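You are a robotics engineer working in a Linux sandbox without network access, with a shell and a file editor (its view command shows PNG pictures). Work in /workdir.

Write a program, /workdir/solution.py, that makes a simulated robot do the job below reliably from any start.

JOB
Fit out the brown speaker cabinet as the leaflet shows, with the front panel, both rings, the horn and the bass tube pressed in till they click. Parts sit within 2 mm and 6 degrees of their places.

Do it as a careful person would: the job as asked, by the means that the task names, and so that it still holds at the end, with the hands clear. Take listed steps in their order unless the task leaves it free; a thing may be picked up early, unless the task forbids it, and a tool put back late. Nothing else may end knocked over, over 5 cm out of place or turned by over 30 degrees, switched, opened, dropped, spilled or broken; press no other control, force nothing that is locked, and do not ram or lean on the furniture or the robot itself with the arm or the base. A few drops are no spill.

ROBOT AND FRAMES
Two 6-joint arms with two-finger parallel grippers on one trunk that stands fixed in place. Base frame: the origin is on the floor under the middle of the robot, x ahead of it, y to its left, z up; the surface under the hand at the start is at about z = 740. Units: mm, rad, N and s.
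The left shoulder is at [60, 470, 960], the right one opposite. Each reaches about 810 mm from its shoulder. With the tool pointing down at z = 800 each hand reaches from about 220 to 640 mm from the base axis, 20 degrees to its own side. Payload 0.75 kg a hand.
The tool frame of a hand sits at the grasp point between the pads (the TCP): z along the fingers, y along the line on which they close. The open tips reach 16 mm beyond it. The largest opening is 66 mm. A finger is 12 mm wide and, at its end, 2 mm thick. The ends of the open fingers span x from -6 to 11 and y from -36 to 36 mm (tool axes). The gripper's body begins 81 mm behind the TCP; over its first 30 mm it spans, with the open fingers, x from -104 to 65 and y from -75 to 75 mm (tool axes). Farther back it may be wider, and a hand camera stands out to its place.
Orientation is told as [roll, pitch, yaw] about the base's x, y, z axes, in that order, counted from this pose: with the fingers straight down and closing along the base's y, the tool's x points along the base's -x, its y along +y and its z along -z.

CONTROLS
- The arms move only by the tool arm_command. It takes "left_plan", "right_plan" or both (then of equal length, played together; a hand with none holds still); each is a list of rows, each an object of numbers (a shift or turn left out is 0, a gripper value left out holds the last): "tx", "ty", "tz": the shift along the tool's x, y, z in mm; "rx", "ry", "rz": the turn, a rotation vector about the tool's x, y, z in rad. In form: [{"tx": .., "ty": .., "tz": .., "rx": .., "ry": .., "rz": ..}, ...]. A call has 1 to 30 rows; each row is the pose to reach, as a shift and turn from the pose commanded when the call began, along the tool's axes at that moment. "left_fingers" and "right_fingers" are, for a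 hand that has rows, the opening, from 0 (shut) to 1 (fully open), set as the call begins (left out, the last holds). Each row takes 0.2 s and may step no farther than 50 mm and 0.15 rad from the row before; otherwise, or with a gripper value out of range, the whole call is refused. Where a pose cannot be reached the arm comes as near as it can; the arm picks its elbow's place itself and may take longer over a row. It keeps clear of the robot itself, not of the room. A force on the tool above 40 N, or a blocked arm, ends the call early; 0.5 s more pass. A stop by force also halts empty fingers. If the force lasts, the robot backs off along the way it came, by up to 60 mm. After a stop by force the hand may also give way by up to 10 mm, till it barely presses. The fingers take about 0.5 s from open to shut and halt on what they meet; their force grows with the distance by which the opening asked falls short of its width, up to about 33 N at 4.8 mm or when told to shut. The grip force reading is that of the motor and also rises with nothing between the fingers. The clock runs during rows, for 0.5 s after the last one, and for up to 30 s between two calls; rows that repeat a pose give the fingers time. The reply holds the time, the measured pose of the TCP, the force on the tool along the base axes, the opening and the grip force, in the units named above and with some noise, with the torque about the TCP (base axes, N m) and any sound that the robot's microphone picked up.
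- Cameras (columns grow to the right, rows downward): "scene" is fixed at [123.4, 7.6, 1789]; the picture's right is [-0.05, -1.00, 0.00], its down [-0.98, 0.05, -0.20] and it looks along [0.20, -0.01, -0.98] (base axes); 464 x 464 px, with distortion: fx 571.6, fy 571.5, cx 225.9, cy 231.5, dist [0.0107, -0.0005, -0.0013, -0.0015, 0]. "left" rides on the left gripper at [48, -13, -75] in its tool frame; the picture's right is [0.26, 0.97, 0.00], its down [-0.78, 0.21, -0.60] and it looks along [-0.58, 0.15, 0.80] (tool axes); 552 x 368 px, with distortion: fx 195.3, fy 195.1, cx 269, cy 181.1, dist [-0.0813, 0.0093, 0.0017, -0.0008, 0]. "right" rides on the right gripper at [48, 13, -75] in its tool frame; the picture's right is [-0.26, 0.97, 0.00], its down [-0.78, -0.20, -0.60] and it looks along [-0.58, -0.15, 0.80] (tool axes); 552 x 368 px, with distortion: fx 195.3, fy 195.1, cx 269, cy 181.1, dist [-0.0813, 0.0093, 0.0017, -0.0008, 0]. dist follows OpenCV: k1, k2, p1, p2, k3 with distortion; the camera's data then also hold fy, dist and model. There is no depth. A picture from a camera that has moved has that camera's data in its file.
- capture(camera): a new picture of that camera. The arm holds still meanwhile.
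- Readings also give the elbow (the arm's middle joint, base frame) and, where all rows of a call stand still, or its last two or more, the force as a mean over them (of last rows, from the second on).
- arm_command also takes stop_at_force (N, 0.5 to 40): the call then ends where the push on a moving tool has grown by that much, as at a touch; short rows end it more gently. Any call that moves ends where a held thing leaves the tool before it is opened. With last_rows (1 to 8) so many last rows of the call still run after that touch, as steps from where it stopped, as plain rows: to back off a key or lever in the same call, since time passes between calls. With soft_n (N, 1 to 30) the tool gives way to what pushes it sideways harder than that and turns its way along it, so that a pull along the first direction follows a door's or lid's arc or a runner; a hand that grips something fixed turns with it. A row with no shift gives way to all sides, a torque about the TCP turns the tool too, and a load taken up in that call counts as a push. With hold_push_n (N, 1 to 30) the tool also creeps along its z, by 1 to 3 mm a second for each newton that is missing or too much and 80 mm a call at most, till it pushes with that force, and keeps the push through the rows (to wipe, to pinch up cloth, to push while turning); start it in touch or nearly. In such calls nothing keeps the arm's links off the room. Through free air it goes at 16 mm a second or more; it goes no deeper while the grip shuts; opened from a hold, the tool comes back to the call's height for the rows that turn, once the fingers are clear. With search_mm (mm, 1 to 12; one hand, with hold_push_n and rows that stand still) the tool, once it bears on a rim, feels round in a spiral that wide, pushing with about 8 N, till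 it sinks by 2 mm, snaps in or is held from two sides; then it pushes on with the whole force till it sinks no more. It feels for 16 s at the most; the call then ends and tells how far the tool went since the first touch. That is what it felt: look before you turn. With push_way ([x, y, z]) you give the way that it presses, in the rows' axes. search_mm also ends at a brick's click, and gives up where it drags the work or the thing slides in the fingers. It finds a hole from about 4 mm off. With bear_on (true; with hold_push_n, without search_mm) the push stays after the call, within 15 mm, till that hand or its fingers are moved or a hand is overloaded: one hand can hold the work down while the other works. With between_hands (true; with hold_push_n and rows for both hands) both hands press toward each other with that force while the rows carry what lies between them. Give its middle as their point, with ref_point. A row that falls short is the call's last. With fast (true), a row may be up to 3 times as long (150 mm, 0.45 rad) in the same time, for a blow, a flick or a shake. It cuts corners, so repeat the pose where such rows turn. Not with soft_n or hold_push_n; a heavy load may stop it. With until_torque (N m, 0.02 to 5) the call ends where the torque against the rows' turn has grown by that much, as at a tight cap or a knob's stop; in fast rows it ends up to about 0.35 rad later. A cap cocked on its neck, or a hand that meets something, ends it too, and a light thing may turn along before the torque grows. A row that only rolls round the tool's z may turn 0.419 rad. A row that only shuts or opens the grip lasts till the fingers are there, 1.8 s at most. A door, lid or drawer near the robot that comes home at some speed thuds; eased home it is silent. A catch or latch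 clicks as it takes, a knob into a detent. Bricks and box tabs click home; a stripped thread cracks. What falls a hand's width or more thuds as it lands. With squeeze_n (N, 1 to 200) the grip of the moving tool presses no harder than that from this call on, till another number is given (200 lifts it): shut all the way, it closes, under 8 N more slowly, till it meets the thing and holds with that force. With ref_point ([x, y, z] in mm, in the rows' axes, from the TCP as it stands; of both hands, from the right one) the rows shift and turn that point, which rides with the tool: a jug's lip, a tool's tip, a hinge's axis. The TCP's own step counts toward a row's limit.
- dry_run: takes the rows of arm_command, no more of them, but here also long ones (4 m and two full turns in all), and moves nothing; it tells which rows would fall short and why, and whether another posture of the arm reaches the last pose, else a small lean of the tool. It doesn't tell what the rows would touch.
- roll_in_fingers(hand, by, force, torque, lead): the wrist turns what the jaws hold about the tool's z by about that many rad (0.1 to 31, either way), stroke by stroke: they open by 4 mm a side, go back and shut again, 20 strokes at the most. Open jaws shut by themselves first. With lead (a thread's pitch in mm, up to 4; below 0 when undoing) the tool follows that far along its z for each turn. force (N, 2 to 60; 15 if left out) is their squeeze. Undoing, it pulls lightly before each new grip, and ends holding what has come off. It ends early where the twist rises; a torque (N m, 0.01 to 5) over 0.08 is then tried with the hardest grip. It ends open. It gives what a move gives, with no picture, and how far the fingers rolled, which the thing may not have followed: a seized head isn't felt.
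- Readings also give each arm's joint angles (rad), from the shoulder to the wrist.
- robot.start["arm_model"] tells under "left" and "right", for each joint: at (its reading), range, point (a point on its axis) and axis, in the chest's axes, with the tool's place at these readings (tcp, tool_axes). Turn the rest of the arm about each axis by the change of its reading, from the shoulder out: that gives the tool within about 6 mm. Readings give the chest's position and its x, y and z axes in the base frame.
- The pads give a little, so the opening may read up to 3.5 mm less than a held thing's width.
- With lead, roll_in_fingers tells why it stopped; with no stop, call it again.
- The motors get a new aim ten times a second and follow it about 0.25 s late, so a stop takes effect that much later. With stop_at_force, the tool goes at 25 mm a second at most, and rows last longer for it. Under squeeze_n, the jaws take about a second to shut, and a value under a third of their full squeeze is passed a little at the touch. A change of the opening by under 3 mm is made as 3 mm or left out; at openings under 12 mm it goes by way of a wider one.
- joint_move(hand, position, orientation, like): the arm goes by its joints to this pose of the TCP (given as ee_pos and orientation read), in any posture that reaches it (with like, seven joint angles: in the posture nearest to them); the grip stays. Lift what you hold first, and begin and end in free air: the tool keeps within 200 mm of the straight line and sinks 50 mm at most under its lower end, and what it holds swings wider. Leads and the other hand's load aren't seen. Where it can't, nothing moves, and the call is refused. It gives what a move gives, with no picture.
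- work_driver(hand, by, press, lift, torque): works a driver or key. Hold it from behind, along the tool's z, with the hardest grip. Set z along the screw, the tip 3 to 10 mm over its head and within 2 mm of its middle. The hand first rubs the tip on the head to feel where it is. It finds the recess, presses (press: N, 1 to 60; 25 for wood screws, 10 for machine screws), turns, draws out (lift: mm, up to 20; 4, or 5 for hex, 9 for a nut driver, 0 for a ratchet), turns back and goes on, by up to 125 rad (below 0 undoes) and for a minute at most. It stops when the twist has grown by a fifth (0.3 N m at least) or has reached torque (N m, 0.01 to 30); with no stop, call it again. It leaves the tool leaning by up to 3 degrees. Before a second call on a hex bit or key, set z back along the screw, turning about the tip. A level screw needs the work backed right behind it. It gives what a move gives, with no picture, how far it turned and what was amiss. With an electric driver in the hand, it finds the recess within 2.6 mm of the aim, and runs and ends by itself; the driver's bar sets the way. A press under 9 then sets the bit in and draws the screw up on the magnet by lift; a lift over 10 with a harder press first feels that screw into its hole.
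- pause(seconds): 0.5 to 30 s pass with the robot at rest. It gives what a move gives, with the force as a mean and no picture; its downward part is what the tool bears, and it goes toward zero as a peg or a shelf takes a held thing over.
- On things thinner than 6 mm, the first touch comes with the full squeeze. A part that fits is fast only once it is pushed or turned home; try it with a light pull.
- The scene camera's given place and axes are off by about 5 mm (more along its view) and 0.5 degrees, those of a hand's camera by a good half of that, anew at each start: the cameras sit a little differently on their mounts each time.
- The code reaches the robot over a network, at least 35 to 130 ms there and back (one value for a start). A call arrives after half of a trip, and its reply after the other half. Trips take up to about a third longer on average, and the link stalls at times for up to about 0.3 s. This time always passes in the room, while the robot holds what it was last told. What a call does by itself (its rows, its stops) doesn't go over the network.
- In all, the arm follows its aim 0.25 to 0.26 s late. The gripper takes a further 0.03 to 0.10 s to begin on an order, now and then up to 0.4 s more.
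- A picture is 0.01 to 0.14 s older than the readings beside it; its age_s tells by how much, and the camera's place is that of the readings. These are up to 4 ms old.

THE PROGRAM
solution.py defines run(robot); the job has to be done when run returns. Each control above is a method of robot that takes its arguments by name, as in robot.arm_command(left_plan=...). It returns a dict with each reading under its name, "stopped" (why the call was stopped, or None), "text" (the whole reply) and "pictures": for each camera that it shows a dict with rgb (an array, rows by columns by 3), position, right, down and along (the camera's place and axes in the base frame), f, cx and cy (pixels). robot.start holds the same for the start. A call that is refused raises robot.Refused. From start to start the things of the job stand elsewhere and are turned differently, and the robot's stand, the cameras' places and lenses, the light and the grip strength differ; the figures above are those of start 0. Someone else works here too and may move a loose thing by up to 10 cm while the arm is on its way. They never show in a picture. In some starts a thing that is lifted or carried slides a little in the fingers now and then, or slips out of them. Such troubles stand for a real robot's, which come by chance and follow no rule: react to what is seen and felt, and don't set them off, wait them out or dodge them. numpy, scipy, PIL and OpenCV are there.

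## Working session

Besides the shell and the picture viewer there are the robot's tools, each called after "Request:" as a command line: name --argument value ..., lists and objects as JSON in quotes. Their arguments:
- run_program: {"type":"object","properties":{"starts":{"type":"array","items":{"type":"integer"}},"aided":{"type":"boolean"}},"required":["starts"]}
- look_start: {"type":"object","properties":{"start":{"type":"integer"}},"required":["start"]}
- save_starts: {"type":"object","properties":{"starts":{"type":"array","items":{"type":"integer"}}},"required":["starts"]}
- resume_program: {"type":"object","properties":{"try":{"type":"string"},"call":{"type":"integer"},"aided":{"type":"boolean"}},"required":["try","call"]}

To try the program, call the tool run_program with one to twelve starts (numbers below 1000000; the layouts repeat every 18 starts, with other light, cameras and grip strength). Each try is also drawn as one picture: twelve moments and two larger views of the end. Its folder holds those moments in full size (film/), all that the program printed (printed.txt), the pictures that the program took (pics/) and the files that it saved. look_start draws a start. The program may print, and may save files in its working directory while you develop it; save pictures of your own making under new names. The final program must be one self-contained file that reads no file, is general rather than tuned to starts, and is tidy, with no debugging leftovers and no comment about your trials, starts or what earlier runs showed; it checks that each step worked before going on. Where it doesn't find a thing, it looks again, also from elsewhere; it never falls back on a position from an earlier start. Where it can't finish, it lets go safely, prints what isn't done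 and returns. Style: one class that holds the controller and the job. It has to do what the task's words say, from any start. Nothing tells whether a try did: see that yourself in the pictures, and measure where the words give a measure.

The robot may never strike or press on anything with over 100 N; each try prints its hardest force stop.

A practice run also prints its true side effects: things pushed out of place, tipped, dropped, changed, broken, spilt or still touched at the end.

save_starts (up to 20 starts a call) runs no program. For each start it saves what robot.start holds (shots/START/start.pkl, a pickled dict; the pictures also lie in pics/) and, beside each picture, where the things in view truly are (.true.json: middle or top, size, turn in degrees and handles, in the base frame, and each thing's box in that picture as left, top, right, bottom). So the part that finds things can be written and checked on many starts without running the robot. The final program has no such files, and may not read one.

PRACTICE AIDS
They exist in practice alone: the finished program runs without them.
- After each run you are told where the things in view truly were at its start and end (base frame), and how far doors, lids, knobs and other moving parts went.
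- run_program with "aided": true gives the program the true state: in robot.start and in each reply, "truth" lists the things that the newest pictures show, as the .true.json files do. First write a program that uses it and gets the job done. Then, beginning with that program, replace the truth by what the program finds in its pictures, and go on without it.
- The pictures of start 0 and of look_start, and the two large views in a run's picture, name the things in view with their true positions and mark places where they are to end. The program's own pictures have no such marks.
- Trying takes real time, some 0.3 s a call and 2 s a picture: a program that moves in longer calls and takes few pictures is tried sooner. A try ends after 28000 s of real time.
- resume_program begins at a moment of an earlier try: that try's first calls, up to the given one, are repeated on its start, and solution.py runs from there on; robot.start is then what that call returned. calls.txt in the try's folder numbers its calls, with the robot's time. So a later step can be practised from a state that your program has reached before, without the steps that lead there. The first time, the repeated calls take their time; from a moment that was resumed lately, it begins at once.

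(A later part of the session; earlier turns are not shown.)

```bash
cd /workdir; cat src/40* src/50*
```

```text
# ---------------------------------------------------------------- the robot at work


class Trouble(Exception):
    """A step did not work."""


class SpeakerFitter:
    """Controls both arms and does the job with them."""

    def __init__(self, robot):
        self.robot = robot
        self.arms = [Record(hand=hand, nominal=make_rig(hand), rig=make_rig(hand), load=None, parked=False, doubts=0,
                            setbacks=0, calibrated=False, view=make_view(robot.start["pictures"][hand], None),
                            ways=np.zeros(6), sag=np.zeros(6), play=JOINT_PLAY.copy(),
                            friction_doubt=[np.diag(sizes) ** 2 for sizes in zip(JOINT_SAG, JOINT_PLAY / 3)])
                     for hand in ("right", "left")]
        self.cabinet, self.leaflet = thing("cabinet"), thing("leaflet")
        self.things = [self.cabinet]
        self.edge, self.clutter = WORKPLACE[0][0], None
        self.clicked, self.chance = False, np.random.default_rng(0)
        self.note(robot.start)

    # ------------------------------------------------------------ moving

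    def note(self, reply):
        """Take over a reply's readings.  The joint angles are rounded, so the TCP's place sharpens them."""
        self.reply = reply
        for sound in re.findall("snap|click|pop", reply["text"]):
            self.clicked = sound != "pop"
        for arm in self.arms:
            joints = np.array(reply[arm.hand + "_joint angles"])[[0, 1, 3, 4, 5, 6]]
            axes = Rotation.from_euler("xyz", reply[arm.hand + "_orientation"]).as_matrix() @ STRAIGHT_DOWN
            miss = step_between(forward(arm.nominal, joints), frame(reply[arm.hand + "_ee_pos"], axes))
            weights = np.repeat([5e-3, 0.7], 3)
            slopes = jacobian(arm.nominal, joints) * weights[:, None]
            arm.joints = joints + np.linalg.solve(slopes.T @ slopes + np.eye(6), slopes.T @ (weights * miss))
            arm.opening = reply[arm.hand + "_width"]
            if arm.load:
                arm.load.pose = self.tool(arm) @ arm.grip

    def tool(self, arm):
        return forward(arm.rig, arm.joints)

    def other(self, arm):
        return self.arms[arm is self.arms[0]]

    def take_control(self, arm):
        """Rows count from the commanded pose, which no reading tells, so command a known one."""
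        arm.command = drawn_in(arm.nominal, shifted(forward(arm.nominal, arm.joints), 5 * Z), 0)
        angles = Rotation.from_matrix(arm.command[:3, :3] @ STRAIGHT_DOWN).as_euler("xyz")
        try:
            self.note(self.robot.joint_move(hand=arm.hand, position=arm.command[:3, 3].tolist(),
                                            orientation=angles.tolist(), like=self.reply[arm.hand + "_joint angles"]))
        except self.robot.Refused:
            arm.command = forward(arm.nominal, arm.joints + arm.sag)
        arm.aim = inverse(arm.nominal, arm.command)
        arm.sag[1:3] = (arm.aim - arm.joints)[1:3]

    def send(self, arm, aims, **options):
        """Give the motors these aims, one after the other.  Tells whether nothing stopped them."""
        poses, last = [], arm.aim
        for aim in aims:
            step = step_between(forward(arm.nominal, last), forward(arm.nominal, aim))
            count = int(max(norm(step[:3]) / 42, norm(step[3:]) / 0.13)) + 1
            poses += [forward(arm.nominal, between) for between in np.linspace(last, aim, count + 1)[1:]]
            last = aim
        for first in range(0, len(poses), 22):
            steps = [step_between(np.eye(4), inv(arm.command) @ pose) for pose in poses[first:first + 22]]
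            rows = [dict(zip(("tx", "ty", "tz", "rx", "ry", "rz"), step.tolist())) for step in steps]
            self.note(self.robot.arm_command(**{arm.hand + "_plan": rows}, **options))
            arm.command = forward(arm.nominal, arm.joints) if self.reply["stopped"] else poses[first + len(rows) - 1]
            arm.aim = inverse(arm.nominal, arm.command)
            if arm.load and arm.opening < arm.grasp.width - arm.grasp.give:
                self.lose(arm)
            if "out of reach" in self.reply["text"]:
                self.take_control(arm)
                return False
            if self.reply["stopped"]:
                return False
        return True

    def lose(self, arm):
        part, arm.load = arm.load, None
        part.lost = True
        raise Trouble(f"the {part.name} has slipped out of the fingers")

    def learn_friction(self, arm, wanted, moved, travelled):
        """Correct the sag and the play of each joint that moved by how far it fell short in free air."""
        for joint in np.nonzero(moved)[0]:
            drift = np.array([JOINT_SAG[joint] * (2 * travelled + 0.03), JOINT_PLAY[joint] * (0.2 * travelled + 0.03)])
            doubt, share = arm.friction_doubt[joint] + np.diag(drift**2), np.array([1, arm.ways[joint]])
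            gain = doubt @ share / (share @ doubt @ share + JOINT_SCATTER[joint] ** 2)
            change = gain * np.clip((wanted - arm.joints)[joint], -0.02, 0.02)
            arm.sag[joint] += change[0]
            arm.play[joint] = np.clip(arm.play[joint] + change[1], 0.001, 0.025)
            arm.friction_doubt[joint] = doubt - np.outer(gain, share @ doubt)

    def follow(self, arm, path):
        """Go along joint angles, aiming ahead by what gravity and friction hold back."""
        start, aims = arm.joints, []
        if joint_margin(arm.rig, path[-1]) < -0.1:
            raise Trouble(f"the {arm.hand} arm can't reach that far")
        for before, joints in zip([start, *path], path):
            arm.ways = np.where(np.abs(joints - before) > 1e-4, np.sign(joints - before), arm.ways)
            aims.append(joints + arm.sag + arm.play * arm.ways)
        if not self.send(arm, aims + aims[-1:]):
            raise Trouble(f"the {arm.hand} arm was stopped on its way")
        self.learn_friction(arm, path[-1], (arm.joints - start) * arm.ways > 0.005, norm(path[-1] - start))

    def glide(self, arm, goal, pace=20):
        self.follow(arm, straight_path(arm.rig, self.tool(arm), goal, pace))

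    def miss(self, arm, goal, point):
        return step_between(self.tool(arm) @ frame(point), goal @ frame(point))

    def inch(self, arm, goal, point, free=True):
        """One small move that puts a point of the tool where the goal has it.

        A joint that turns back has to cross its friction and lands less exactly, so others stand in where they can.
        But one that will have to turn back on the way down does so at once, while there is room.
        """
        weights = np.array([1, 1, 0.4, 70, 70, 70])
        slopes, miss = weights[:, None] * jacobian(arm.rig, arm.joints, point), weights * self.miss(arm, goal, point)
        sinking = np.linalg.lstsq(slopes, -weights * np.r_[Z, 0, 0, 0])[0]
        coming = np.where(np.abs(sinking) > 7e-4, np.sign(sinking), arm.ways)
        changes = (moving * np.linalg.lstsq(slopes * moving, miss)[0] for moving in product((0, 1), repeat=6))
        change = min(changes, key=lambda step: norm([*slopes @ step - miss, *REVERSAL_ERROR * (step * coming < 0)]))
        wanted, arm.ways = arm.joints + change, np.where(change, np.sign(change), arm.ways)
        if self.send(arm, [np.where(change, wanted + arm.sag + arm.play * arm.ways, arm.aim)]) and free:
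            self.learn_friction(arm, wanted, change, norm(change))

    def set_fingers(self, arm, opening, squeeze=200):
        self.send(arm, [arm.aim], squeeze_n=squeeze, **{arm.hand + "_fingers": min(opening / FULL_OPENING, 1.0)})

    # ------------------------------------------------------------ keeping clear

    def room_for(self, points, ignore=()):
        """How far points stay from the table, the robot's stand, the leaflets and all things but those to ignore."""
        room = min(points[:, 2].min() - TABLE, (points - STAND_CORNER)[:, ::2].max(1).min(), AMPLE)
        for other in self.things:
            if other.pose is not None and not any(other is ignored for ignored in ignore):
                room = min(room, gap(other.form, other.pose, points))
        return min(room, self.room_at_back(points))

    def room_at_back(self, points):
        """The leaflet and those of the next jobs stand in a row, with gaps only where a part lies."""
        if self.leaflet.pose is None:
            return AMPLE
        local = carry(inv(self.leaflet.pose), points)
        in_front = -carry(frame(axes=turn_y(-LEAFLET_LEAN)), local)[:, 0]
        for other in self.things:
            if other.pose is not None:
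                depth, across, _ = carry(inv(self.leaflet.pose), other.pose[:3, 3])
                if depth > -60 and abs(across) > LEAFLET_WIDTH / 2:
                    aside = local[:, 1] * np.sign(across)
                    aside = np.minimum(aside - LEAFLET_WIDTH / 2, abs(across) + other.form.radius + 42 - aside)
                    in_front = np.maximum(in_front, np.minimum(aside, LEAFLET_DEPTH - local[:, 0]))
        return in_front.min()

    def room_in_flight(self, arm, tool):
        """The room around a hand and its load, with low things allowed for that nobody has looked at."""
        points = [carry(tool, points) for points in hand_points(round(arm.opening))]
        if arm.load:
            points.append(carry(tool @ arm.grip, arm.load.form.corners))
        points = np.vstack(points) + (not arm.calibrated) * 20 * (X - Z)
        return min(self.room_for(points, [arm.load]), points[:, 2].min() - TABLE - CLUTTER + AMPLE / 2)

    def routes(self, arm, goal):
        """Paths to the goal, the lowest first."""
        start, rig = self.tool(arm), arm.rig
        top = max(start[2, 3], goal[2, 3])
        for rise, draw_in in product((0, 20, 45, 80, 130), (0, 60, 140)):
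            ends = [shifted(pose, (top + rise - pose[2, 3]) * Z) for pose in (start, goal)]
            ends = [drawn_in(rig, pose, draw_in) for pose in ends]
            yield straight_path(rig, start, ends[0]) + joint_path(rig, *ends) + straight_path(rig, ends[1], goal)

    def travel(self, arm, goal):
        """Go to a pose through free air.  The way may be tight only near ends that are tight."""
        if not self.other(arm).parked:
            self.park(self.other(arm))
        arm.parked = False
        self.go_round(arm, goal)

    def go_round(self, arm, goal):
        """Take the first route that is free enough, else the least tight one."""
        other = self.other(arm)

        def room_at(tool):
            points = carry(tool, np.vstack(hand_points(round(arm.opening))))
            return min(self.room_in_flight(arm, tool), gap(hand_shape(round(other.opening)), self.tool(other), points))

        def lack(joints):
            tool = forward(arm.rig, joints)
            return min(18, *(room + 0.15 * norm(tool[:3, 3] - place) for place, room in ends)) - room_at(tool)

        ends = [(pose[:3, 3], room_at(pose) - 1.5) for pose in (self.tool(arm), goal)]
        least, way = 5, None
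        for path in self.routes(arm, goal):
            if least > 0 and all(lack(joints) < least for joints in path):
                least, way = max(map(lack, path)), path
        if way is None:
            raise Trouble(f"the {arm.hand} arm has no free way")
        self.follow(arm, way)

    def park(self, arm):
        """Bring a hand to its own side, out of the other's way and of the scene camera's view."""
        side = np.sign(arm.rig.shoulder[1])
        self.go_round(arm, frame([270, 590 * side, 980], turn_z(0.3 * side) @ STRAIGHT_DOWN))
        arm.parked = True

    # ------------------------------------------------------------ looking

    def snapshot(self, arm):
        return make_view(self.robot.capture(camera=arm.hand)["pictures"][arm.hand], np.eye(4))

    def from_pose(self, arm, view, tool, opening):
        """A view as a hand's camera has it with the tool at this pose."""
        blockers = [(finger_shape(round(opening, 1), arm.hand), tool)]
        return Record(**{**vars(view), "camera": tool @ arm.rig.mount, "blockers": blockers,
                         "error": 0.3 if arm.calibrated else 3})

    def look(self, arm):
        return self.from_pose(arm, self.snapshot(arm), self.tool(arm), arm.opening)

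    def others(self, item):
        return [(other.form, other.pose) for other in self.things if other is not item and other.pose is not None]

    def viewpoints(self, arm, point, distances, room, tilts=(0, 0.25, 0.5, 0.75)):
        """Free poses in reach from which a hand's camera sees a point, clear of the fingers."""
        outward = np.arctan2(*(point - arm.rig.shoulder)[1::-1])
        for away, tilt, lean, spin in product(distances, tilts, (0, -0.4, 0.4), (0, -0.6, 0.6, -1.2, 1.2)):
            axes = turn_z(outward) @ turn(lean * X) @ turn_y(-tilt) @ turn_z(spin) @ STRAIGHT_DOWN
            tool = frame(point - axes @ (arm.rig.mount[:3, 3] + away * unit(np.array([-0.2, 0, 1]))), axes)
            if joint_margin(arm.rig, inverse(arm.rig, tool)) > 0.08:
                if self.room_in_flight(arm, shifted(tool, (room - 20) * (X / 2 - Z))) > 20:
                    yield tool

    def shown(self, arm, tool, points, item=None):
        """Which points the camera would see from a pose, past the fingers and all things but one."""
        view = self.from_pose(arm, arm.view, tool, arm.opening)
        return unhidden(view, points, self.others(item))

    # ------------------------------------------------------------ calibrating

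    def first_sight(self, arm):
        """Look over the table from high up till cabinet and leaflet are found.  Gives the cabinet's pose and a shot."""
        side = np.sign(arm.rig.shoulder[1])
        for aside, x, spin in product((130, 10, 250), (340, 390), (-0.2, -0.6, 0.2)):
            pose = drawn_in(arm.rig, frame([x, aside * side, 1020], turn_z(spin * side) @ STRAIGHT_DOWN), 0)
            self.travel(arm, pose)
            shot = Record(joints=arm.joints, view=self.snapshot(arm))
            view = self.from_pose(arm, shot.view, self.tool(arm), arm.opening)
            if self.leaflet.pose is None:
                found = search(view, self.leaflet.form, frame(), ((400, 900), WORKPLACE[1]), headings=0.25)
                self.leaflet.pose = levelled(found[0].pose) if found and found[0].quality > 0.62 else None
            found = search(view, self.cabinet.form, frame(), WORKPLACE)
            if found and found[0].quality > 0.58 and self.leaflet.pose is not None:
                return levelled(found[0].pose), shot
        raise Trouble(f"the {arm.hand} camera finds no cabinet with its leaflet")

    def calibrate(self, arm):
        """Find an arm's errors from views of the cabinet and the fingertips.  Gives those views."""
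        first = not any(other.calibrated for other in self.arms)
        cabinet, shot = self.first_sight(arm)
        if first or norm((cabinet - self.cabinet.pose)[:3, 3]) > 45:
            self.cabinet.pose = cabinet
        rim = carry(cabinet, spots((-116, 116), (-38, 38), RIM + 1, (9, 3)))
        poses = [pose for pose in self.viewpoints(arm, rim.mean(0), (170, 220, 280, 350, 430), 30)
                 if self.shown(arm, pose, rim, self.cabinet).mean() > 0.8]
        shots = [shot]
        for pose in most_telling(arm.hand, poses, cabinet, 6):
            self.travel(arm, pose)
            shots.append(Record(joints=arm.joints, view=self.snapshot(arm)))
        rig, cabinet, agreeing = solve_calibration(arm.hand, shots, arm.opening, cabinet)
        if agreeing < 6:
            raise Trouble(f"the {arm.hand} camera's views of the cabinet don't agree")

        def views():
            return [self.from_pose(arm, shot.view, forward(rig, shot.joints), arm.opening) for shot in shots]

        arm.rig, arm.calibrated = rig, True
        leaflet = find_in_all(views(), self.leaflet.form, self.leaflet.pose, spread([20, 20, 1], [0.3, 0.3, 3]),
                              [(self.cabinet.form, cabinet)])
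        if first:
            self.leaflet.pose = levelled(leaflet.pose)
        else:
            # Both arms must agree on where things are: by the cabinet, unless the leaflet shows that it was moved.
            move, by_leaflet = levelled(self.cabinet.pose) @ inv(cabinet), self.leaflet.pose @ inv(levelled(leaflet.pose))
            if leaflet.quality > 0.6 and norm(((move - by_leaflet) @ cabinet)[:3, 3]) > 12:
                move = by_leaflet
            rig.shoulder, cabinet = carry(move, rig.shoulder), move @ cabinet
            rig.offsets[0] += heading(move) * rig.mirror[0]
        self.cabinet.pose = cabinet
        return views()

    # ------------------------------------------------------------ finding things

    def sweep(self, arm, area, away=270):
        """Views that together show as much of an area as this arm can see from near by."""
        cells = block(*(np.arange(*span, 30) for span in area), [TABLE + 20])
        depth, across, _ = carry(inv(self.leaflet.pose), cells).T
        cells = cells[(depth < np.where(np.abs(across) > LEAFLET_WIDTH / 2, LEAFLET_DEPTH, 0)) & (cells[:, 0] > self.edge)]
        aims = block(*(np.linspace(*span, int(np.ptp(span) / 130) + 3)[1:-1] for span in area), [TABLE])
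        poses = [pose for aim in aims for pose in self.viewpoints(arm, aim, [away], 30, (0, 0.35))]
        shown = []
        for pose in poses:
            rays = cells - carry(pose, arm.rig.mount[:3, 3])
            shown.append(self.shown(arm, pose, cells) & (norm(rays, axis=1) < 1.5 * away) & (unit(rays)[:, 2] < -0.65))
        views, unseen = [], np.ones(len(cells), bool)
        while poses and len(views) < 4:
            best = np.argmax((shown & unseen).sum(1))
            if (shown[best] & unseen).mean() < 0.04:
                break
            unseen &= ~shown[best]
            self.travel(arm, poses[best])
            views.append(self.look(arm))
        return views

    def seek(self, item, views, area, witnesses=()):
        """Search views for a thing, at places that no other thing takes.  Tells whether it was found."""
        others, tried, best = self.others(item), [], Record(quality=0.56, pose=None)
        taken = [(footprint(other.form, other.pose), 10 if other.name == item.name else 5) for other in self.things
                 if other is not item and other.pose is not None and {item.name, other.name} != {"brace", "stand"}]
        for view, rest in product(views, item.rests + item.falls):
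            for found in search(view, item.form, rest, area, others):
                middle = footprint(item.form, found.pose).mean(0).tolist()
                if item is self.cabinet and found.pose[:3, 0] @ item.pose[:3, 0] < 0:
                    continue
                if any(cv2.pointPolygonTest(place, middle, True) > -margin for place, margin in taken):
                    continue
                if (found.quality < 0.56
                        or any(norm(step_between(pose, found.pose) * np.repeat([1, 30], 3)) < 4 for pose in tried)):
                    continue
                tried.append(found.pose)
                found = find_in_all([*views, *witnesses], item.form, found.pose, resting_doubt(item, 2.5), others)
                if found.quality > best.quality and (found.quality > 0.7 or not self.is_foreign(found.pose[:3, 3])):
                    best = Record(quality=found.quality, pose=found.pose, rest=rest)
        if best.pose is not None:
            item.pose, item.rest, item.lost = levelled(best.pose, best.rest), best.rest, False
        return best.pose is not None

    def free_arms(self, y):
        """The empty hands, opened for a clear view, the nearest to this side of the table first."""
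        for arm in sorted(self.arms, key=lambda arm: abs(arm.rig.shoulder[1] - y)):
            if not arm.load:
                if arm.opening < FULL_OPENING - 3:
                    self.set_fingers(arm, FULL_OPENING)
                yield arm

    def find_again(self, item, last=None):
        """Search for a thing around where it was, then over the whole table, from ever other places."""
        areas = [] if last is None else [(around(last, 140), 220)]
        if item.lost:
            item.falls = TUMBLES[item.name]
        for area, away in [*areas, (WORKPLACE, 300), *((area, 170) for area, _ in areas), (WORKPLACE, 220)]:
            for arm in self.free_arms(np.mean(area[1])):
                if self.seek(item, self.sweep(arm, area, away * self.chance.uniform(0.9, 1.1)), area):
                    return
        raise Trouble(f"the {item.name} can't be found")

    def survey(self):
        """Calibrate both arms and find everything that the job needs."""
        views, witnesses = [], []
        for arm in self.arms:
            self.take_control(arm)
        for arm in self.arms:
            witnesses += self.keep_trying(4, self.calibrate, arm)
            x, y = self.cabinet.pose[:2, 3]
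            views += self.sweep(arm, ((x - 160, x + 210), sorted((y, y + 400 * np.sign(arm.rig.shoulder[1])))))
        names = ("panel", "rack", "foam", "board", "woofer", "woofer", "ring", "ring", "horn", "tweeter", "tube")
        items = [thing(name) for name in names]
        self.things += items
        for item in [item for item in items if not self.seek(item, views, WORKPLACE, witnesses)]:
            self.find_again(item)
        rack = items[1]
        self.things = [item for item in self.things if item is not rack] + [thing("stand", rack.pose)]
        self.things += [thing("brace", rack.pose @ pose) for pose in IN_STAND]
        self.edge = table_edge(views + witnesses, min(item.pose[0, 3] for item in self.things))
        self.clutter = KDTree(self.foreign_places(views + witnesses))

    def foreign_places(self, views):
        """The places on the table that no view shows as bare, and that none of the job's things takes."""
        cells = block(np.arange(self.edge + 15, self.leaflet.pose[0, 3] - 15, 6), np.arange(-700, 600, 6), [TABLE])
        for form, pose in self.others(None):
            cells = cells[distance(form, carry(inv(pose), cells + 4 * Z)) > 14]
        for view in views:
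            bare = likeness(view.tones[lookup(*project(view, cells))], "table") > 0.5
            cells = cells[~(bare & unhidden(view, cells, self.others(None)))]
        return cells[:, :2]

    def is_foreign(self, place):
        """Whether the survey leaves it open that a leaflet or a thing of another job is at a place."""
        if self.clutter is None:
            return False
        return carry(inv(self.leaflet.pose), place)[0] > 0 or self.clutter.query(place[:2])[0] < 8

    def sight(self, view, item, slack):
        """Refine the pose of a thing at rest.  Tells whether it is there."""
        guess = item.pose if item.rest is None else levelled(item.pose, item.rest)
        found = find(view, item.form, guess, resting_doubt(item, slack), self.others(item))
        there = bool(found) and found.quality > (0.42 if slack < 3 else 0.5)
        if there and found.count > item.form.radius:
            item.pose = found.pose
        return there

    def review(self, arm, view, part):
        """Check the things around a part, for someone may have moved one."""
        for item in self.things:
            points = carry(item.pose, item.form.corners)
            if item is not part and norm(points - part.pose[:3, 3], axis=1).min() < 130:
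                if unhidden(view, points, self.others(item)).mean() > 0.6 and not self.sight(view, item, 3):
                    self.seek(item, [view], around(item.pose, 130))

    def sight_load(self, arm, view):
        """See how the load sits in the fingers: as it was taken, unless it has clearly slid."""
        part, tool, form, angles = arm.load, self.tool(arm), arm.load.form, (0, 18, -18, 36, -36, 54, -54)
        if part.name == "foam":
            form, angles = squashed(form, arm.grip[1, :3], arm.opening / arm.grasp.width), angles[:3]
        doubt, pads = spread([3, 0.5, 3], [2, 8, 2], tool[:3, :3]), frame(FINGERTIP - 3 * Z)
        cases = [(tool @ pads @ frame(axes=turn_y(angle * DEGREE)) @ inv(pads) @ arm.taken, doubt) for angle in angles]
        pose, slid = find_simplest(shaded(view), form, [(cases[0][0], 0.1 * doubt), *cases], self.others(part))
        arm.doubts = arm.doubts + 1 if pose is None else 0
        if pose is None:
            raise Trouble(f"the {part.name} isn't seen in the fingers")
        part.pose, arm.grip = pose, inv(tool) @ pose
        if slid:
            arm.taken, change = arm.grip, step_between(arm.grasp.tool @ pads, inv(arm.grip) @ pads)
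            if norm(change[:3]) > 4.5 or norm(change[3:]) > 6 * DEGREE:
                arm.grasp = Record(**{**vars(arm.grasp), "tool": inv(arm.grip)})
                raise Trouble(f"the {part.name} has slid in the fingers")

    def sight_seated(self, arm, part, seat):
        """See how a part lies in the cabinet.  Gives the step to it from its seat, or None if it isn't seen there."""
        view = self.look(arm)
        self.sight(view, self.cabinet, 2)
        home = self.cabinet.pose @ seat
        play = {"brace": 0.6, "tweeter": 1.2, "woofer": 1.2, "tube": 1.2}.get(part.name, 3)
        cases = [(home, spread([min(play, 1.2)] * 2 + [0.5], [0.6, 0.6, 2])),
                 (shifted(home, 3 * Z), spread([play, play, 5], [2 * play] * 3))]
        if part.name == "foam":
            cases = [(home, spread([3.5, 3.5, 0.4], [0.4, 0.4, 6])), (shifted(home, 8 * Z), spread([4] * 3, [9] * 3))]
        cases.append((part.pose, spread([min(play, 2)] * 2 + [8], [min(2 * play, 3)] * 3)))
        if part.lost:
            cases += [(guess, spread([7] * 3, [11] * 3)) for guess in (part.pose, (home + part.pose) / 2)]
        margin = {"brace": 0.2, "foam": 0.15}.get(part.name, 0.07)
        pose, _ = find_simplest(view, part.form, cases, self.others(part), margin, 0.58 if part.lost else 0.42)
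        part.lost = pose is None
        if part.lost:
            return None
        part.pose, part.rest, middle = pose, None, frame((part.form.low + part.form.high) / 2)
        return step_between(home @ middle, pose @ middle)

    def recover(self, part, seat):
        """Find a part that has fallen, in the cabinet or on the table.  Gives the arm that sees it in the cabinet."""
        home, (x, y, z) = self.cabinet.pose @ seat, part.pose[:3, 3]
        part.pose = frame([x, y, min(z, home[2, 3] + HEIGHTS[part.name][0])], home[:3, :3])
        top = carry(home, part.form.corners[part.form.corners[:, 2] > part.form.high[2] - 6]) + 2 * Z
        if gap(self.cabinet.form, self.cabinet.pose, np.array([[x, y, TABLE]])) < 15:
            for arm in self.free_arms(y):
                poses = sorted(self.viewpoints(arm, top.mean(0), (130, 170), 25, (0, 0.3)),
                               key=lambda pose: self.chance.normal(0, 0.1) - self.shown(arm, pose, top, part).mean())
                for pose in poses[:2]:
                    self.travel(arm, pose)
                    if self.sight_seated(arm, part, seat) is not None:
                        return arm
        self.find_again(part, part.pose)
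        return None
```

```bash
cd /workdir; cat src/60* src/70*
```

```text
    # ------------------------------------------------------------ planning

    def crowding(self, tool, opening, part):
        """How tight it is for the hand at a pose."""
        fingers, body = hand_points(round(opening))
        if self.room_for(carry(tool, fingers[fingers[:, 2] > 12]), [part]) < 0.5:
            return np.inf
        room, body = self.room_for(carry(tool, fingers[fingers[:, 2] <= 12]), [part]), carry(tool, body)
        if room > -1:
            room = min(room, self.room_for(body, [part]) / 2 - 1)
        if room <= -1:
            return np.inf
        on_clutter = (self.clutter.query(body[body[:, 2] < TABLE + CLUTTER + 3, :2])[0] < 15).any()
        return 4 / np.clip(room, 1, 8) + 20 * max(1 - room, 0) + 25 * on_clutter

    def best_hold(self, arm, part, pose, grasp, opening, rise=25, drops=(0,)):
        """The cheapest way for an arm to have a part at a pose in this grasp, or a drop above that pose."""
        best = Record(arm=arm, grasp=grasp, cost=np.inf)
        poses = alike(part.form, pose)
        strains = [strain(arm.rig, turned @ grasp.tool, rise) + grasp.cost for turned in poses]
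        for k, drop in product(np.argsort(strains), drops):
            cost = strains[k] + 0.4 * (drop - drops[0])
            if cost + 0.5 < best.cost:
                cost += self.crowding(shifted(poses[k] @ grasp.tool, drop * Z), opening, part)
                if cost < best.cost:
                    best.cost, best.pose, best.drop = cost, poses[k], drop
        return best

    def best_take(self, arm, part, pose, grasp):
        return self.best_hold(arm, part, pose, grasp, grasp.taking)

    def best_put(self, arm, part, pose, grasp):
        return self.best_hold(arm, part, pose, grasp, grasp.leaving)

    def best_seating(self, arm, part, pose, grasp):
        rise, drops = HEIGHTS[part.name][0] + 18, DROPS.get(part.name, (0,))
        hold = self.best_hold(arm, part, pose, grasp, grasp.leaving, rise, drops)
        hold.cost *= 1.5
        return hold

    def holds(self, best, part, pose, choice=GRASPS):
        """All arms and grasps that serve at a pose, the cheapest first."""
        holds = [best(arm, part, pose, grasp) for arm, grasp in product(self.arms, choice[part.name])]
        return sorted((hold for hold in holds if hold.cost < np.inf), key=lambda hold: hold.cost)

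    def best_pair(self, holds, best, part, pose, limit=np.inf):
        """Of these holds, the one that is cheapest if it has to serve at a second pose too: the cost and both."""
        pair = np.inf, None, None
        for hold in holds:
            if hold.cost + 0.7 < min(pair[0], limit):
                second = best(hold.arm, part, pose, hold.grasp)
                if hold.cost + second.cost < pair[0]:
                    pair = hold.cost + second.cost, hold, second
        return pair

    def free_spots(self, part, arms, rests):
        """Poses in which a part can rest on the table between the arms, with their costs, the likeliest first."""
        free, corner = np.ones((600, 400), np.uint8), np.array([0, -600])
        free[:, :int(self.edge / 2) + 1] = 0
        for form, pose in [*self.others(part), (self.leaflet.form, self.leaflet.pose)]:
            cv2.fillConvexPoly(free, ((footprint(form, pose) - corner) / 2).round().astype(np.int32), 0)
        room = 2 * cv2.distanceTransform(free, cv2.DIST_L2, 3)
        middle = np.clip(self.cabinet.pose[1, 3], -100, 0)
        places = block(np.arange(self.edge, self.leaflet.pose[0, 3], 8), middle + np.arange(-200, 220, 8), [TABLE])
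        far = np.maximum(np.max([norm(places - arm.rig.shoulder, axis=1) for arm in arms], 0), 600) / 50
        spots = []
        for rest, angle in product(rests, np.arange(0, 360, 15) * DEGREE):
            pose = frame(axes=turn_z(angle)) @ rest
            if carry(pose, part.form.corners)[:, 2].min() > 2:
                continue
            rim = footprint(part.form, pose)
            rim = np.vstack([rim, (rim + np.roll(rim, 1, 0)) / 2, rim / 2])
            columns, rows = ((places[:, None, :2] + rim - corner) / 2).round().astype(int).T
            spare = room[rows.clip(0, 599), columns.clip(0, 399)].min(0)
            spots += [(15 / min(spare[k], 25), far[k] + self.chance.exponential(1.5), pose, places[k], rest)
                      for k in np.nonzero(spare > 6)[0]]
        spots = sorted(spots, key=lambda spot: spot[0] + spot[1])[:600]
        return [(cost, shifted(pose, place), rest) for cost, _, pose, place, rest in spots]

    def relay(self, part, takes, onward, best):
        """Better a plan by a carry to a spot where one of the onward holds can take over.  Gives such spots too."""
        useful = []
        for count, (cost, pose, rest) in enumerate(self.free_spots(part, (takes[0].arm, onward[0].arm), part.rests)):
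            if count > 60 and best.cost < 14 + count / 15:
                break
            cost += DETOUR - 3
            cost += self.best_pair(onward, self.best_take, part, pose, best.cost - cost - takes[0].cost)[0]
            if cost + takes[0].cost < best.cost:
                useful.append((cost, pose))
                first, take, put = self.best_pair(takes, self.best_put, part, pose, best.cost - cost)
                if cost + first < best.cost:
                    best = Record(cost=cost + first, take=take, put=put, rest=rest, spot=pose)
        return best, [pose for _, pose in sorted(useful, key=lambda spot: spot[0])]

    def meetings(self, part, take):
        """The upright grasps in which the other hand can take a part out of this one's fingers, the best first."""
        giving, found = hand_shape(round(take.grasp.width)), []
        for grasp, turned in product(GRASPS[part.name], alike(part.form, frame())):
            if grasp.tool[2, 2] < -0.99:
                tool, points = inv(take.grasp.tool) @ turned @ grasp.tool, np.vstack(hand_points(round(grasp.taking)))
                room = min(gap(giving, frame(), carry(tool @ frame(-back * Z), points)) for back in (0, 25))
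                if room > 4:
                    found.append(Record(cost=grasp.cost + 20 / room + self.chance.random(), grasp=grasp, turned=turned))
        return sorted(found, key=lambda meeting: meeting.cost)

    def plan_hand_over(self, part, takes):
        """A carry that ends in the air, where the other hand takes the part from its top."""
        best = Record(cost=np.inf)
        for take in takes[:4]:
            giver, taker = take.arm, self.other(take.arm)
            leans = [turn(-np.sign(taker.rig.shoulder[1]) * lean * X) for lean in (0, 0.4, 0.8, 1.2)]
            places = block((300, 370, 440), (-70, 0, 70), (900, 980))
            for meeting, lean, spin, place in product(self.meetings(part, take)[:4], leans, range(12), places):
                tool = frame(place, lean @ turn_z(spin * np.pi / 6) @ STRAIGHT_DOWN)
                pose = tool @ inv(meeting.turned @ meeting.grasp.tool)
                cost, poses = take.cost + meeting.cost, ((taker, tool), (giver, pose @ take.grasp.tool))
                for (arm, tool), back in product(poses, (0, HAND_ROOM)):
                    if cost < best.cost:
                        cost += strain(arm.rig, tool @ frame(-back * Z), 25) / 4
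                if cost < best.cost and all(self.room_in_flight(*hand) > 22 for hand in poses):
                    put = Record(arm=taker, grasp=meeting.grasp, pose=pose @ meeting.turned, drop=0)
                    best = Record(cost=cost, take=take, put=put, rest=part.rests[-1], spot=pose)
        best.cost += 5 * DETOUR
        return best

    def plan_carry(self, part, takes, goal):
        """A carry to the goal, or to a spot from which one or two more bring a part there."""
        cost, take, put = self.best_pair(takes, self.best_seating, part, goal)
        best = Record(cost=cost, take=take, put=put, rest=None)
        if takes and cost > takes[0].cost + DETOUR and (onward := self.holds(self.best_seating, part, goal)):
            best, spots = self.relay(part, takes, onward, best)
            for spot in spots[:4]:
                if best.cost == np.inf and (onward := self.holds(self.best_put, part, spot)):
                    best = self.relay(part, takes, onward, best)[0]
        return best

    def plan(self, part, seat):
        """The next carry for a part.  One that has tumbled is turned upright between the hands."""
        arm = self.holder(part)
        takes = [Record(arm=arm, grasp=arm.grasp, cost=0)] if arm else self.holds(self.best_take, part, part.pose)
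        if not any(part.rest is rest for rest in part.falls):
            best = self.plan_carry(part, takes, self.cabinet.pose @ seat)
            if best.cost < np.inf:
                return best
        if not arm:
            takes = self.holds(self.best_take, part, part.pose, RESCUES) + takes
        return self.plan_hand_over(part, takes)


    # ------------------------------------------------------------ handling

    def holder(self, part):
        return next((arm for arm in self.arms if arm.load is part), None)

    def hover(self, arm, tool, rise):
        self.travel(arm, drawn_in(arm.rig, shifted(tool, rise * Z), 0))

    def rise(self, arm, by):
        self.glide(arm, drawn_in(arm.rig, shifted(self.tool(arm), by * Z), 0), 12)

    def spot(self, arm, item, slack):
        """Look at a thing that should be near by, and give the view.  If it has gone, find it and start anew."""
        view = self.look(arm)
        if not self.sight(view, item, slack):
            if item.rest is None:
                item.lost = True
            elif not self.seek(item, [view], around(item.pose, 140)):
                self.find_again(item, item.pose)
            raise Trouble(f"the {item.name} wasn't where it had been seen")
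        return view

    def lower(self, arm, goal, point, free=False):
        """Go down to a pose in short steps.  Gives how far above it the hand was held up."""
        behind, above = 0, -self.miss(arm, goal, point)[2]
        while above > 0.6 and behind < 6:
            step = min(above, np.clip(above / 4, 3, 6))
            self.inch(arm, shifted(goal, (above - step - behind) * Z), point, free)
            before, above = above, -self.miss(arm, goal, point)[2]
            behind = behind + 2 if before - above < 0.4 * step else max(behind - 2, 0)
        if free and above > 2.5:
            raise Trouble(f"the {arm.hand} hand is held up")
        return above

    def centre(self, arm, goal, point, within, drag=False):
        """Bring a point of the tool sideways to where a pose has it.  To drag, aim beyond by what holds it back."""
        beyond = np.zeros(3)
        for _ in range(6 if drag else 2):
            miss = self.miss(arm, goal, point)
            if norm(miss[:2]) > within or abs(miss[5]) > DEGREE:
                self.inch(arm, shifted(goal, beyond), point, free=False)
                beyond += 0.6 * drag * self.miss(arm, goal, point)[:3] * [1, 1, 0]

    def press(self, arm, point, most):
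        """Push straight down at a point of the tool, harder and harder up to a force or a click, and ease off."""
        def bear(force):
            levers = -jacobian(arm.rig, arm.joints, point)[2]
            return arm.joints + arm.sag + force * levers / JOINT_STIFFNESS, arm.play * np.tanh(levers / 100)

        for force in np.arange(8, most + 1, 6):
            if not self.send(arm, np.linspace(arm.aim, sum(bear(force)), 3)[[1, 2, 2]]) or self.clicked:
                break
        self.send(arm, np.linspace(arm.aim, bear(3)[0], 3)[1:])

    def close_on(self, part, take, turned):
        """Shut the fingers on a part, which they centre and square, and check its width."""
        arm, grasp = take.arm, take.grasp
        self.set_fingers(arm, 0, grasp.squeeze)
        if not -grasp.give < arm.opening - grasp.width < 2.5:
            self.set_fingers(arm, grasp.taking)
            raise Trouble(f"the fingers missed the {part.name}")
        off = step_between(inv(grasp.tool), inv(self.tool(arm)) @ part.pose @ turned)
        arm.load, arm.grasp, arm.doubts, arm.setbacks = part, grasp, 0, 0
        arm.grip = arm.taken = nudged(inv(grasp.tool), off * [1, 0, 1, 0, 1, 0])

    def pick(self, part, take):
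        """Take a part off the table and see that it is in the fingers."""
        arm, grasp, turned = take.arm, take.grasp, inv(part.pose) @ take.pose

        def goal(height=0):
            return shifted(part.pose @ turned @ grasp.tool, height * Z)

        self.set_fingers(arm, grasp.taking)
        self.hover(arm, goal(), 65)
        self.review(arm, self.spot(arm, part, 5), part)
        self.glide(arm, goal(22))
        self.spot(arm, part, 2)
        self.lower(arm, goal(10), FINGERTIP, free=True)
        self.centre(arm, goal(9), FINGERTIP, 2)
        if self.lower(arm, goal(), FINGERTIP) > 2.5:
            raise Trouble(f"the fingers don't get down beside the {part.name}")
        self.centre(arm, goal(), FINGERTIP, 2)
        self.close_on(part, take, turned)
        self.rise(arm, 25)
        self.sight_load(arm, self.look(arm))

    def hand_over(self, part, plan):
        """Hold the load out for the other hand, and part the hands again whether that one gets it or not."""
        giver, taker = plan.take.arm, plan.put.arm
        self.travel(giver, plan.spot @ inv(giver.grip))
        self.sight_load(giver, self.look(giver))
        self.set_fingers(taker, plan.put.grasp.taking)
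        giver.load, taker.parked = None, False
        try:
            self.reach_for(part, plan.put, giver, inv(plan.spot) @ plan.put.pose)
            self.let_go(giver)
            part.rest = part.rests[-1]
        finally:
            empty = giver if taker.load else taker
            giver.load = None if taker.load else part
            self.glide(empty, self.tool(empty) @ frame(-HAND_ROOM * Z), 12)
            self.park(empty)
        self.sight_load(taker, self.look(taker))

    def reach_for(self, part, take, giver, turned):
        """Come at a part in the other hand's fingers along the tool's axis, by sight, and take it."""
        def goal(back=0):
            return part.pose @ turned @ take.grasp.tool @ frame(-back * Z)

        arm, fingers = take.arm, finger_shape(round(giver.opening, 1), giver.hand)
        self.go_round(arm, goal(HAND_ROOM))
        for slack, back in ((7, 25), (2, 10)):
            doubt = spin_free(spread([slack] * 3, [1 + slack / 3] * 3), part.form, part.pose)
            found = find(self.look(arm), part.form, part.pose, doubt, [(fingers, part.pose @ inv(giver.grip))])
            if not found or found.quality < 0.42:
                raise Trouble(f"the {arm.hand} camera doesn't see the {part.name} in the other hand")
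            part.pose = found.pose
            self.glide(arm, goal(back), 12)
        for back in (5, 0, 0):
            self.inch(arm, goal(back), FINGERTIP, free=False)
        self.close_on(part, take, turned)

    def let_go(self, arm):
        arm.load = None
        self.set_fingers(arm, arm.grasp.leaving)

    def set_down(self, part, plan, steady=True):
        """Put the load on a free spot of the table, by feel alone if the camera can't tell how it is held."""
        arm, by_feel = plan.put.arm, plan.put.arm.doubts > 1
        self.hover(arm, plan.put.pose @ inv(arm.grip), 45)
        view = self.look(arm)
        if not by_feel:
            self.sight_load(arm, view)
        self.review(arm, view, part)
        goal, point = plan.put.pose @ inv(arm.grip), arm.grip[:3, 3]
        if not by_feel:
            self.glide(arm, shifted(goal, 15 * Z))
            self.lower(arm, shifted(goal, 7 * Z), point, free=True)
        self.lower(arm, shifted(goal, -2 * Z), point)
        self.let_go(arm)
        part.pose, part.rest, part.lost = plan.spot, plan.rest, by_feel or not steady
        self.rise(arm, 45)
        if not part.lost:
            self.spot(arm, part, 4)

    def lay_aside(self, arm):
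        """Put the load down on any free spot; if the hand can't rest it properly, then as it hangs in the fingers."""
        part = arm.load
        for rests in (part.rests, [on_table(part.form, STRAIGHT_DOWN @ arm.grip[:3, :3])]):
            for _, pose, rest in self.free_spots(part, [arm], rests):
                put = self.best_put(arm, part, pose, arm.grasp)
                if put.cost < np.inf:
                    self.set_down(part, Record(put=put, spot=pose, rest=rest), rests is part.rests)
                    return
        raise Trouble(f"there is no room to put the {part.name} down")

    def overlook(self, arm, tool):
        """Go to this pose, or beside it if the load would hide the cabinet there, and look at both."""
        rim = carry(self.cabinet.pose, spots((-116, 116), (-38, 38), RIM + 1.5, (15, 2)))

        def share(pose):
            view = self.from_pose(arm, arm.view, pose, arm.opening)
            return unhidden(view, rim, [(arm.load.form, pose @ arm.grip)]).mean()

        poses = [drawn_in(arm.rig, shifted(tool, aside * self.cabinet.pose[:3, 1]), 0) for aside in (0, 50, -50)]
        self.travel(arm, poses[0] if share(poses[0]) > 0.25 else max(poses, key=share))
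        self.sight_load(arm, self.spot(arm, self.cabinet, 5))

    def over(self, arm, seat, height):
        """The tool's pose that has the load so high over its seat, and the load's place in the tool's frame."""
        return shifted(self.cabinet.pose @ seat, height * Z) @ inv(arm.grip), arm.grip[:3, 3]

    def line_up(self, arm, seat, height):
        """Bring the load down to a height over its seat, by what the camera sees of both, till it is right over it."""
        for tries in range(4):
            if tries:
                self.glide(arm, self.over(arm, seat, height + 16)[0])
            self.lower(arm, *self.over(arm, seat, height + 9), free=True)
            view = self.look(arm)
            self.sight(view, self.cabinet, 1.2)
            self.sight_load(arm, view)
            self.lower(arm, *self.over(arm, seat, height), free=True)
            if norm(self.miss(arm, *self.over(arm, seat, height))[:2]) < 0.9 + 0.2 * tries:
                break

    def insert(self, part, put):
        """Bring the load down into its seat, press it home if it must click, and let go.  Gives that seat."""
        arm, seat, (clear, tight) = put.arm, inv(self.cabinet.pose) @ put.pose, HEIGHTS[part.name]
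        self.overlook(arm, self.over(arm, seat, clear + 32)[0])
        self.glide(arm, self.over(arm, seat, clear + 18)[0])
        self.line_up(arm, seat, max(tight + 1.5, put.drop))
        for left in reversed(range(3)):
            height = put.drop + self.lower(arm, *self.over(arm, seat, put.drop))
            if height < max(put.drop + 5, GUIDED.get(part.name, 0)):
                break
            if not left:
                raise Trouble(f"the {part.name} catches on its way in")
            self.centre(arm, *self.over(arm, seat, height - 1), 0.5, drag=True)
        if part.name in CLICKING and not put.drop and not self.clicked:
            self.press(arm, arm.grip[:3, 3], 32)
        self.let_go(arm)
        part.rest = None
        self.rise(arm, 35 + max(RIM - seat[2, 3] - part.form.high[2], 0))
        return seat

    def push(self, part, seat):
        """Press a part in the cabinet home with the fingertips, or drag the foam to its place.  Gives the arm."""
        holds = self.holds(self.best_take, part, part.pose, PUSHES)
        if not holds:
            raise Trouble(f"the fingertips can't get at the {part.name}")
        arm, tool = holds[0].arm, inv(self.cabinet.pose) @ holds[0].pose @ holds[0].grasp.tool
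        rise, move = 30 + max(RIM - tool[2, 3], 0), seat @ inv(part.pose) @ self.cabinet.pose
        self.hover(arm, self.cabinet.pose @ tool, rise)
        self.set_fingers(arm, holds[0].grasp.taking)
        self.spot(arm, self.cabinet, 2.5)
        self.glide(arm, shifted(self.cabinet.pose @ tool, 16 * Z))
        self.lower(arm, shifted(self.cabinet.pose @ tool, 7 * Z), FINGERTIP, free=True)
        self.lower(arm, shifted(self.cabinet.pose @ tool, -1.5 * Z), FINGERTIP)
        if part.name == "foam":
            move = self.cabinet.pose @ frame([*move[:2, 3], 0], turn_z(heading(move))) @ inv(self.cabinet.pose)
            self.centre(arm, move @ self.tool(arm), FINGERTIP, 0.5, drag=True)
        else:
            self.press(arm, FINGERTIP, 38 if part.name in CLICKING else 14)
        self.rise(arm, rise + 8)
        self.set_fingers(arm, FULL_OPENING)
        return arm

    def settle(self, arm, part, seat):
        """Hear or see that a part in the cabinet is home, with a few pushes if need be."""
        part.tries += 1
        loose = part.name == "foam"
        for pushes in range(5 if loose else 3):
            if pushes:
                arm = self.push(part, seat)
            if self.clicked and part.name in CLICKING:
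                return self.count_in(part, seat)
            off = self.sight_seated(arm, part, seat)
            if off is None:
                raise Trouble(f"the {part.name} isn't seen in its place")
            aside, askew, allowed = norm(off[:2]), norm(off[3:]) / DEGREE, 0.9 + 0.15 * (part.tries + pushes)
            placed = aside < (allowed if loose else 3.5) and off[2] < allowed + 0.5 and askew < 3 * allowed + 1
            if placed and part.name not in CLICKING:
                return self.count_in(part, inv(self.cabinet.pose) @ part.pose if loose else seat)
            if off[2] > 3 if loose else aside > 3.5:
                break
        raise Trouble(f"the {part.name} isn't home")

    def count_in(self, part, place):
        """From now on the part belongs to the cabinet's shape."""
        self.things = [item for item in self.things if item is not part]
        self.cabinet.form = merged((self.cabinet.form, frame()), (part.form, place))
```

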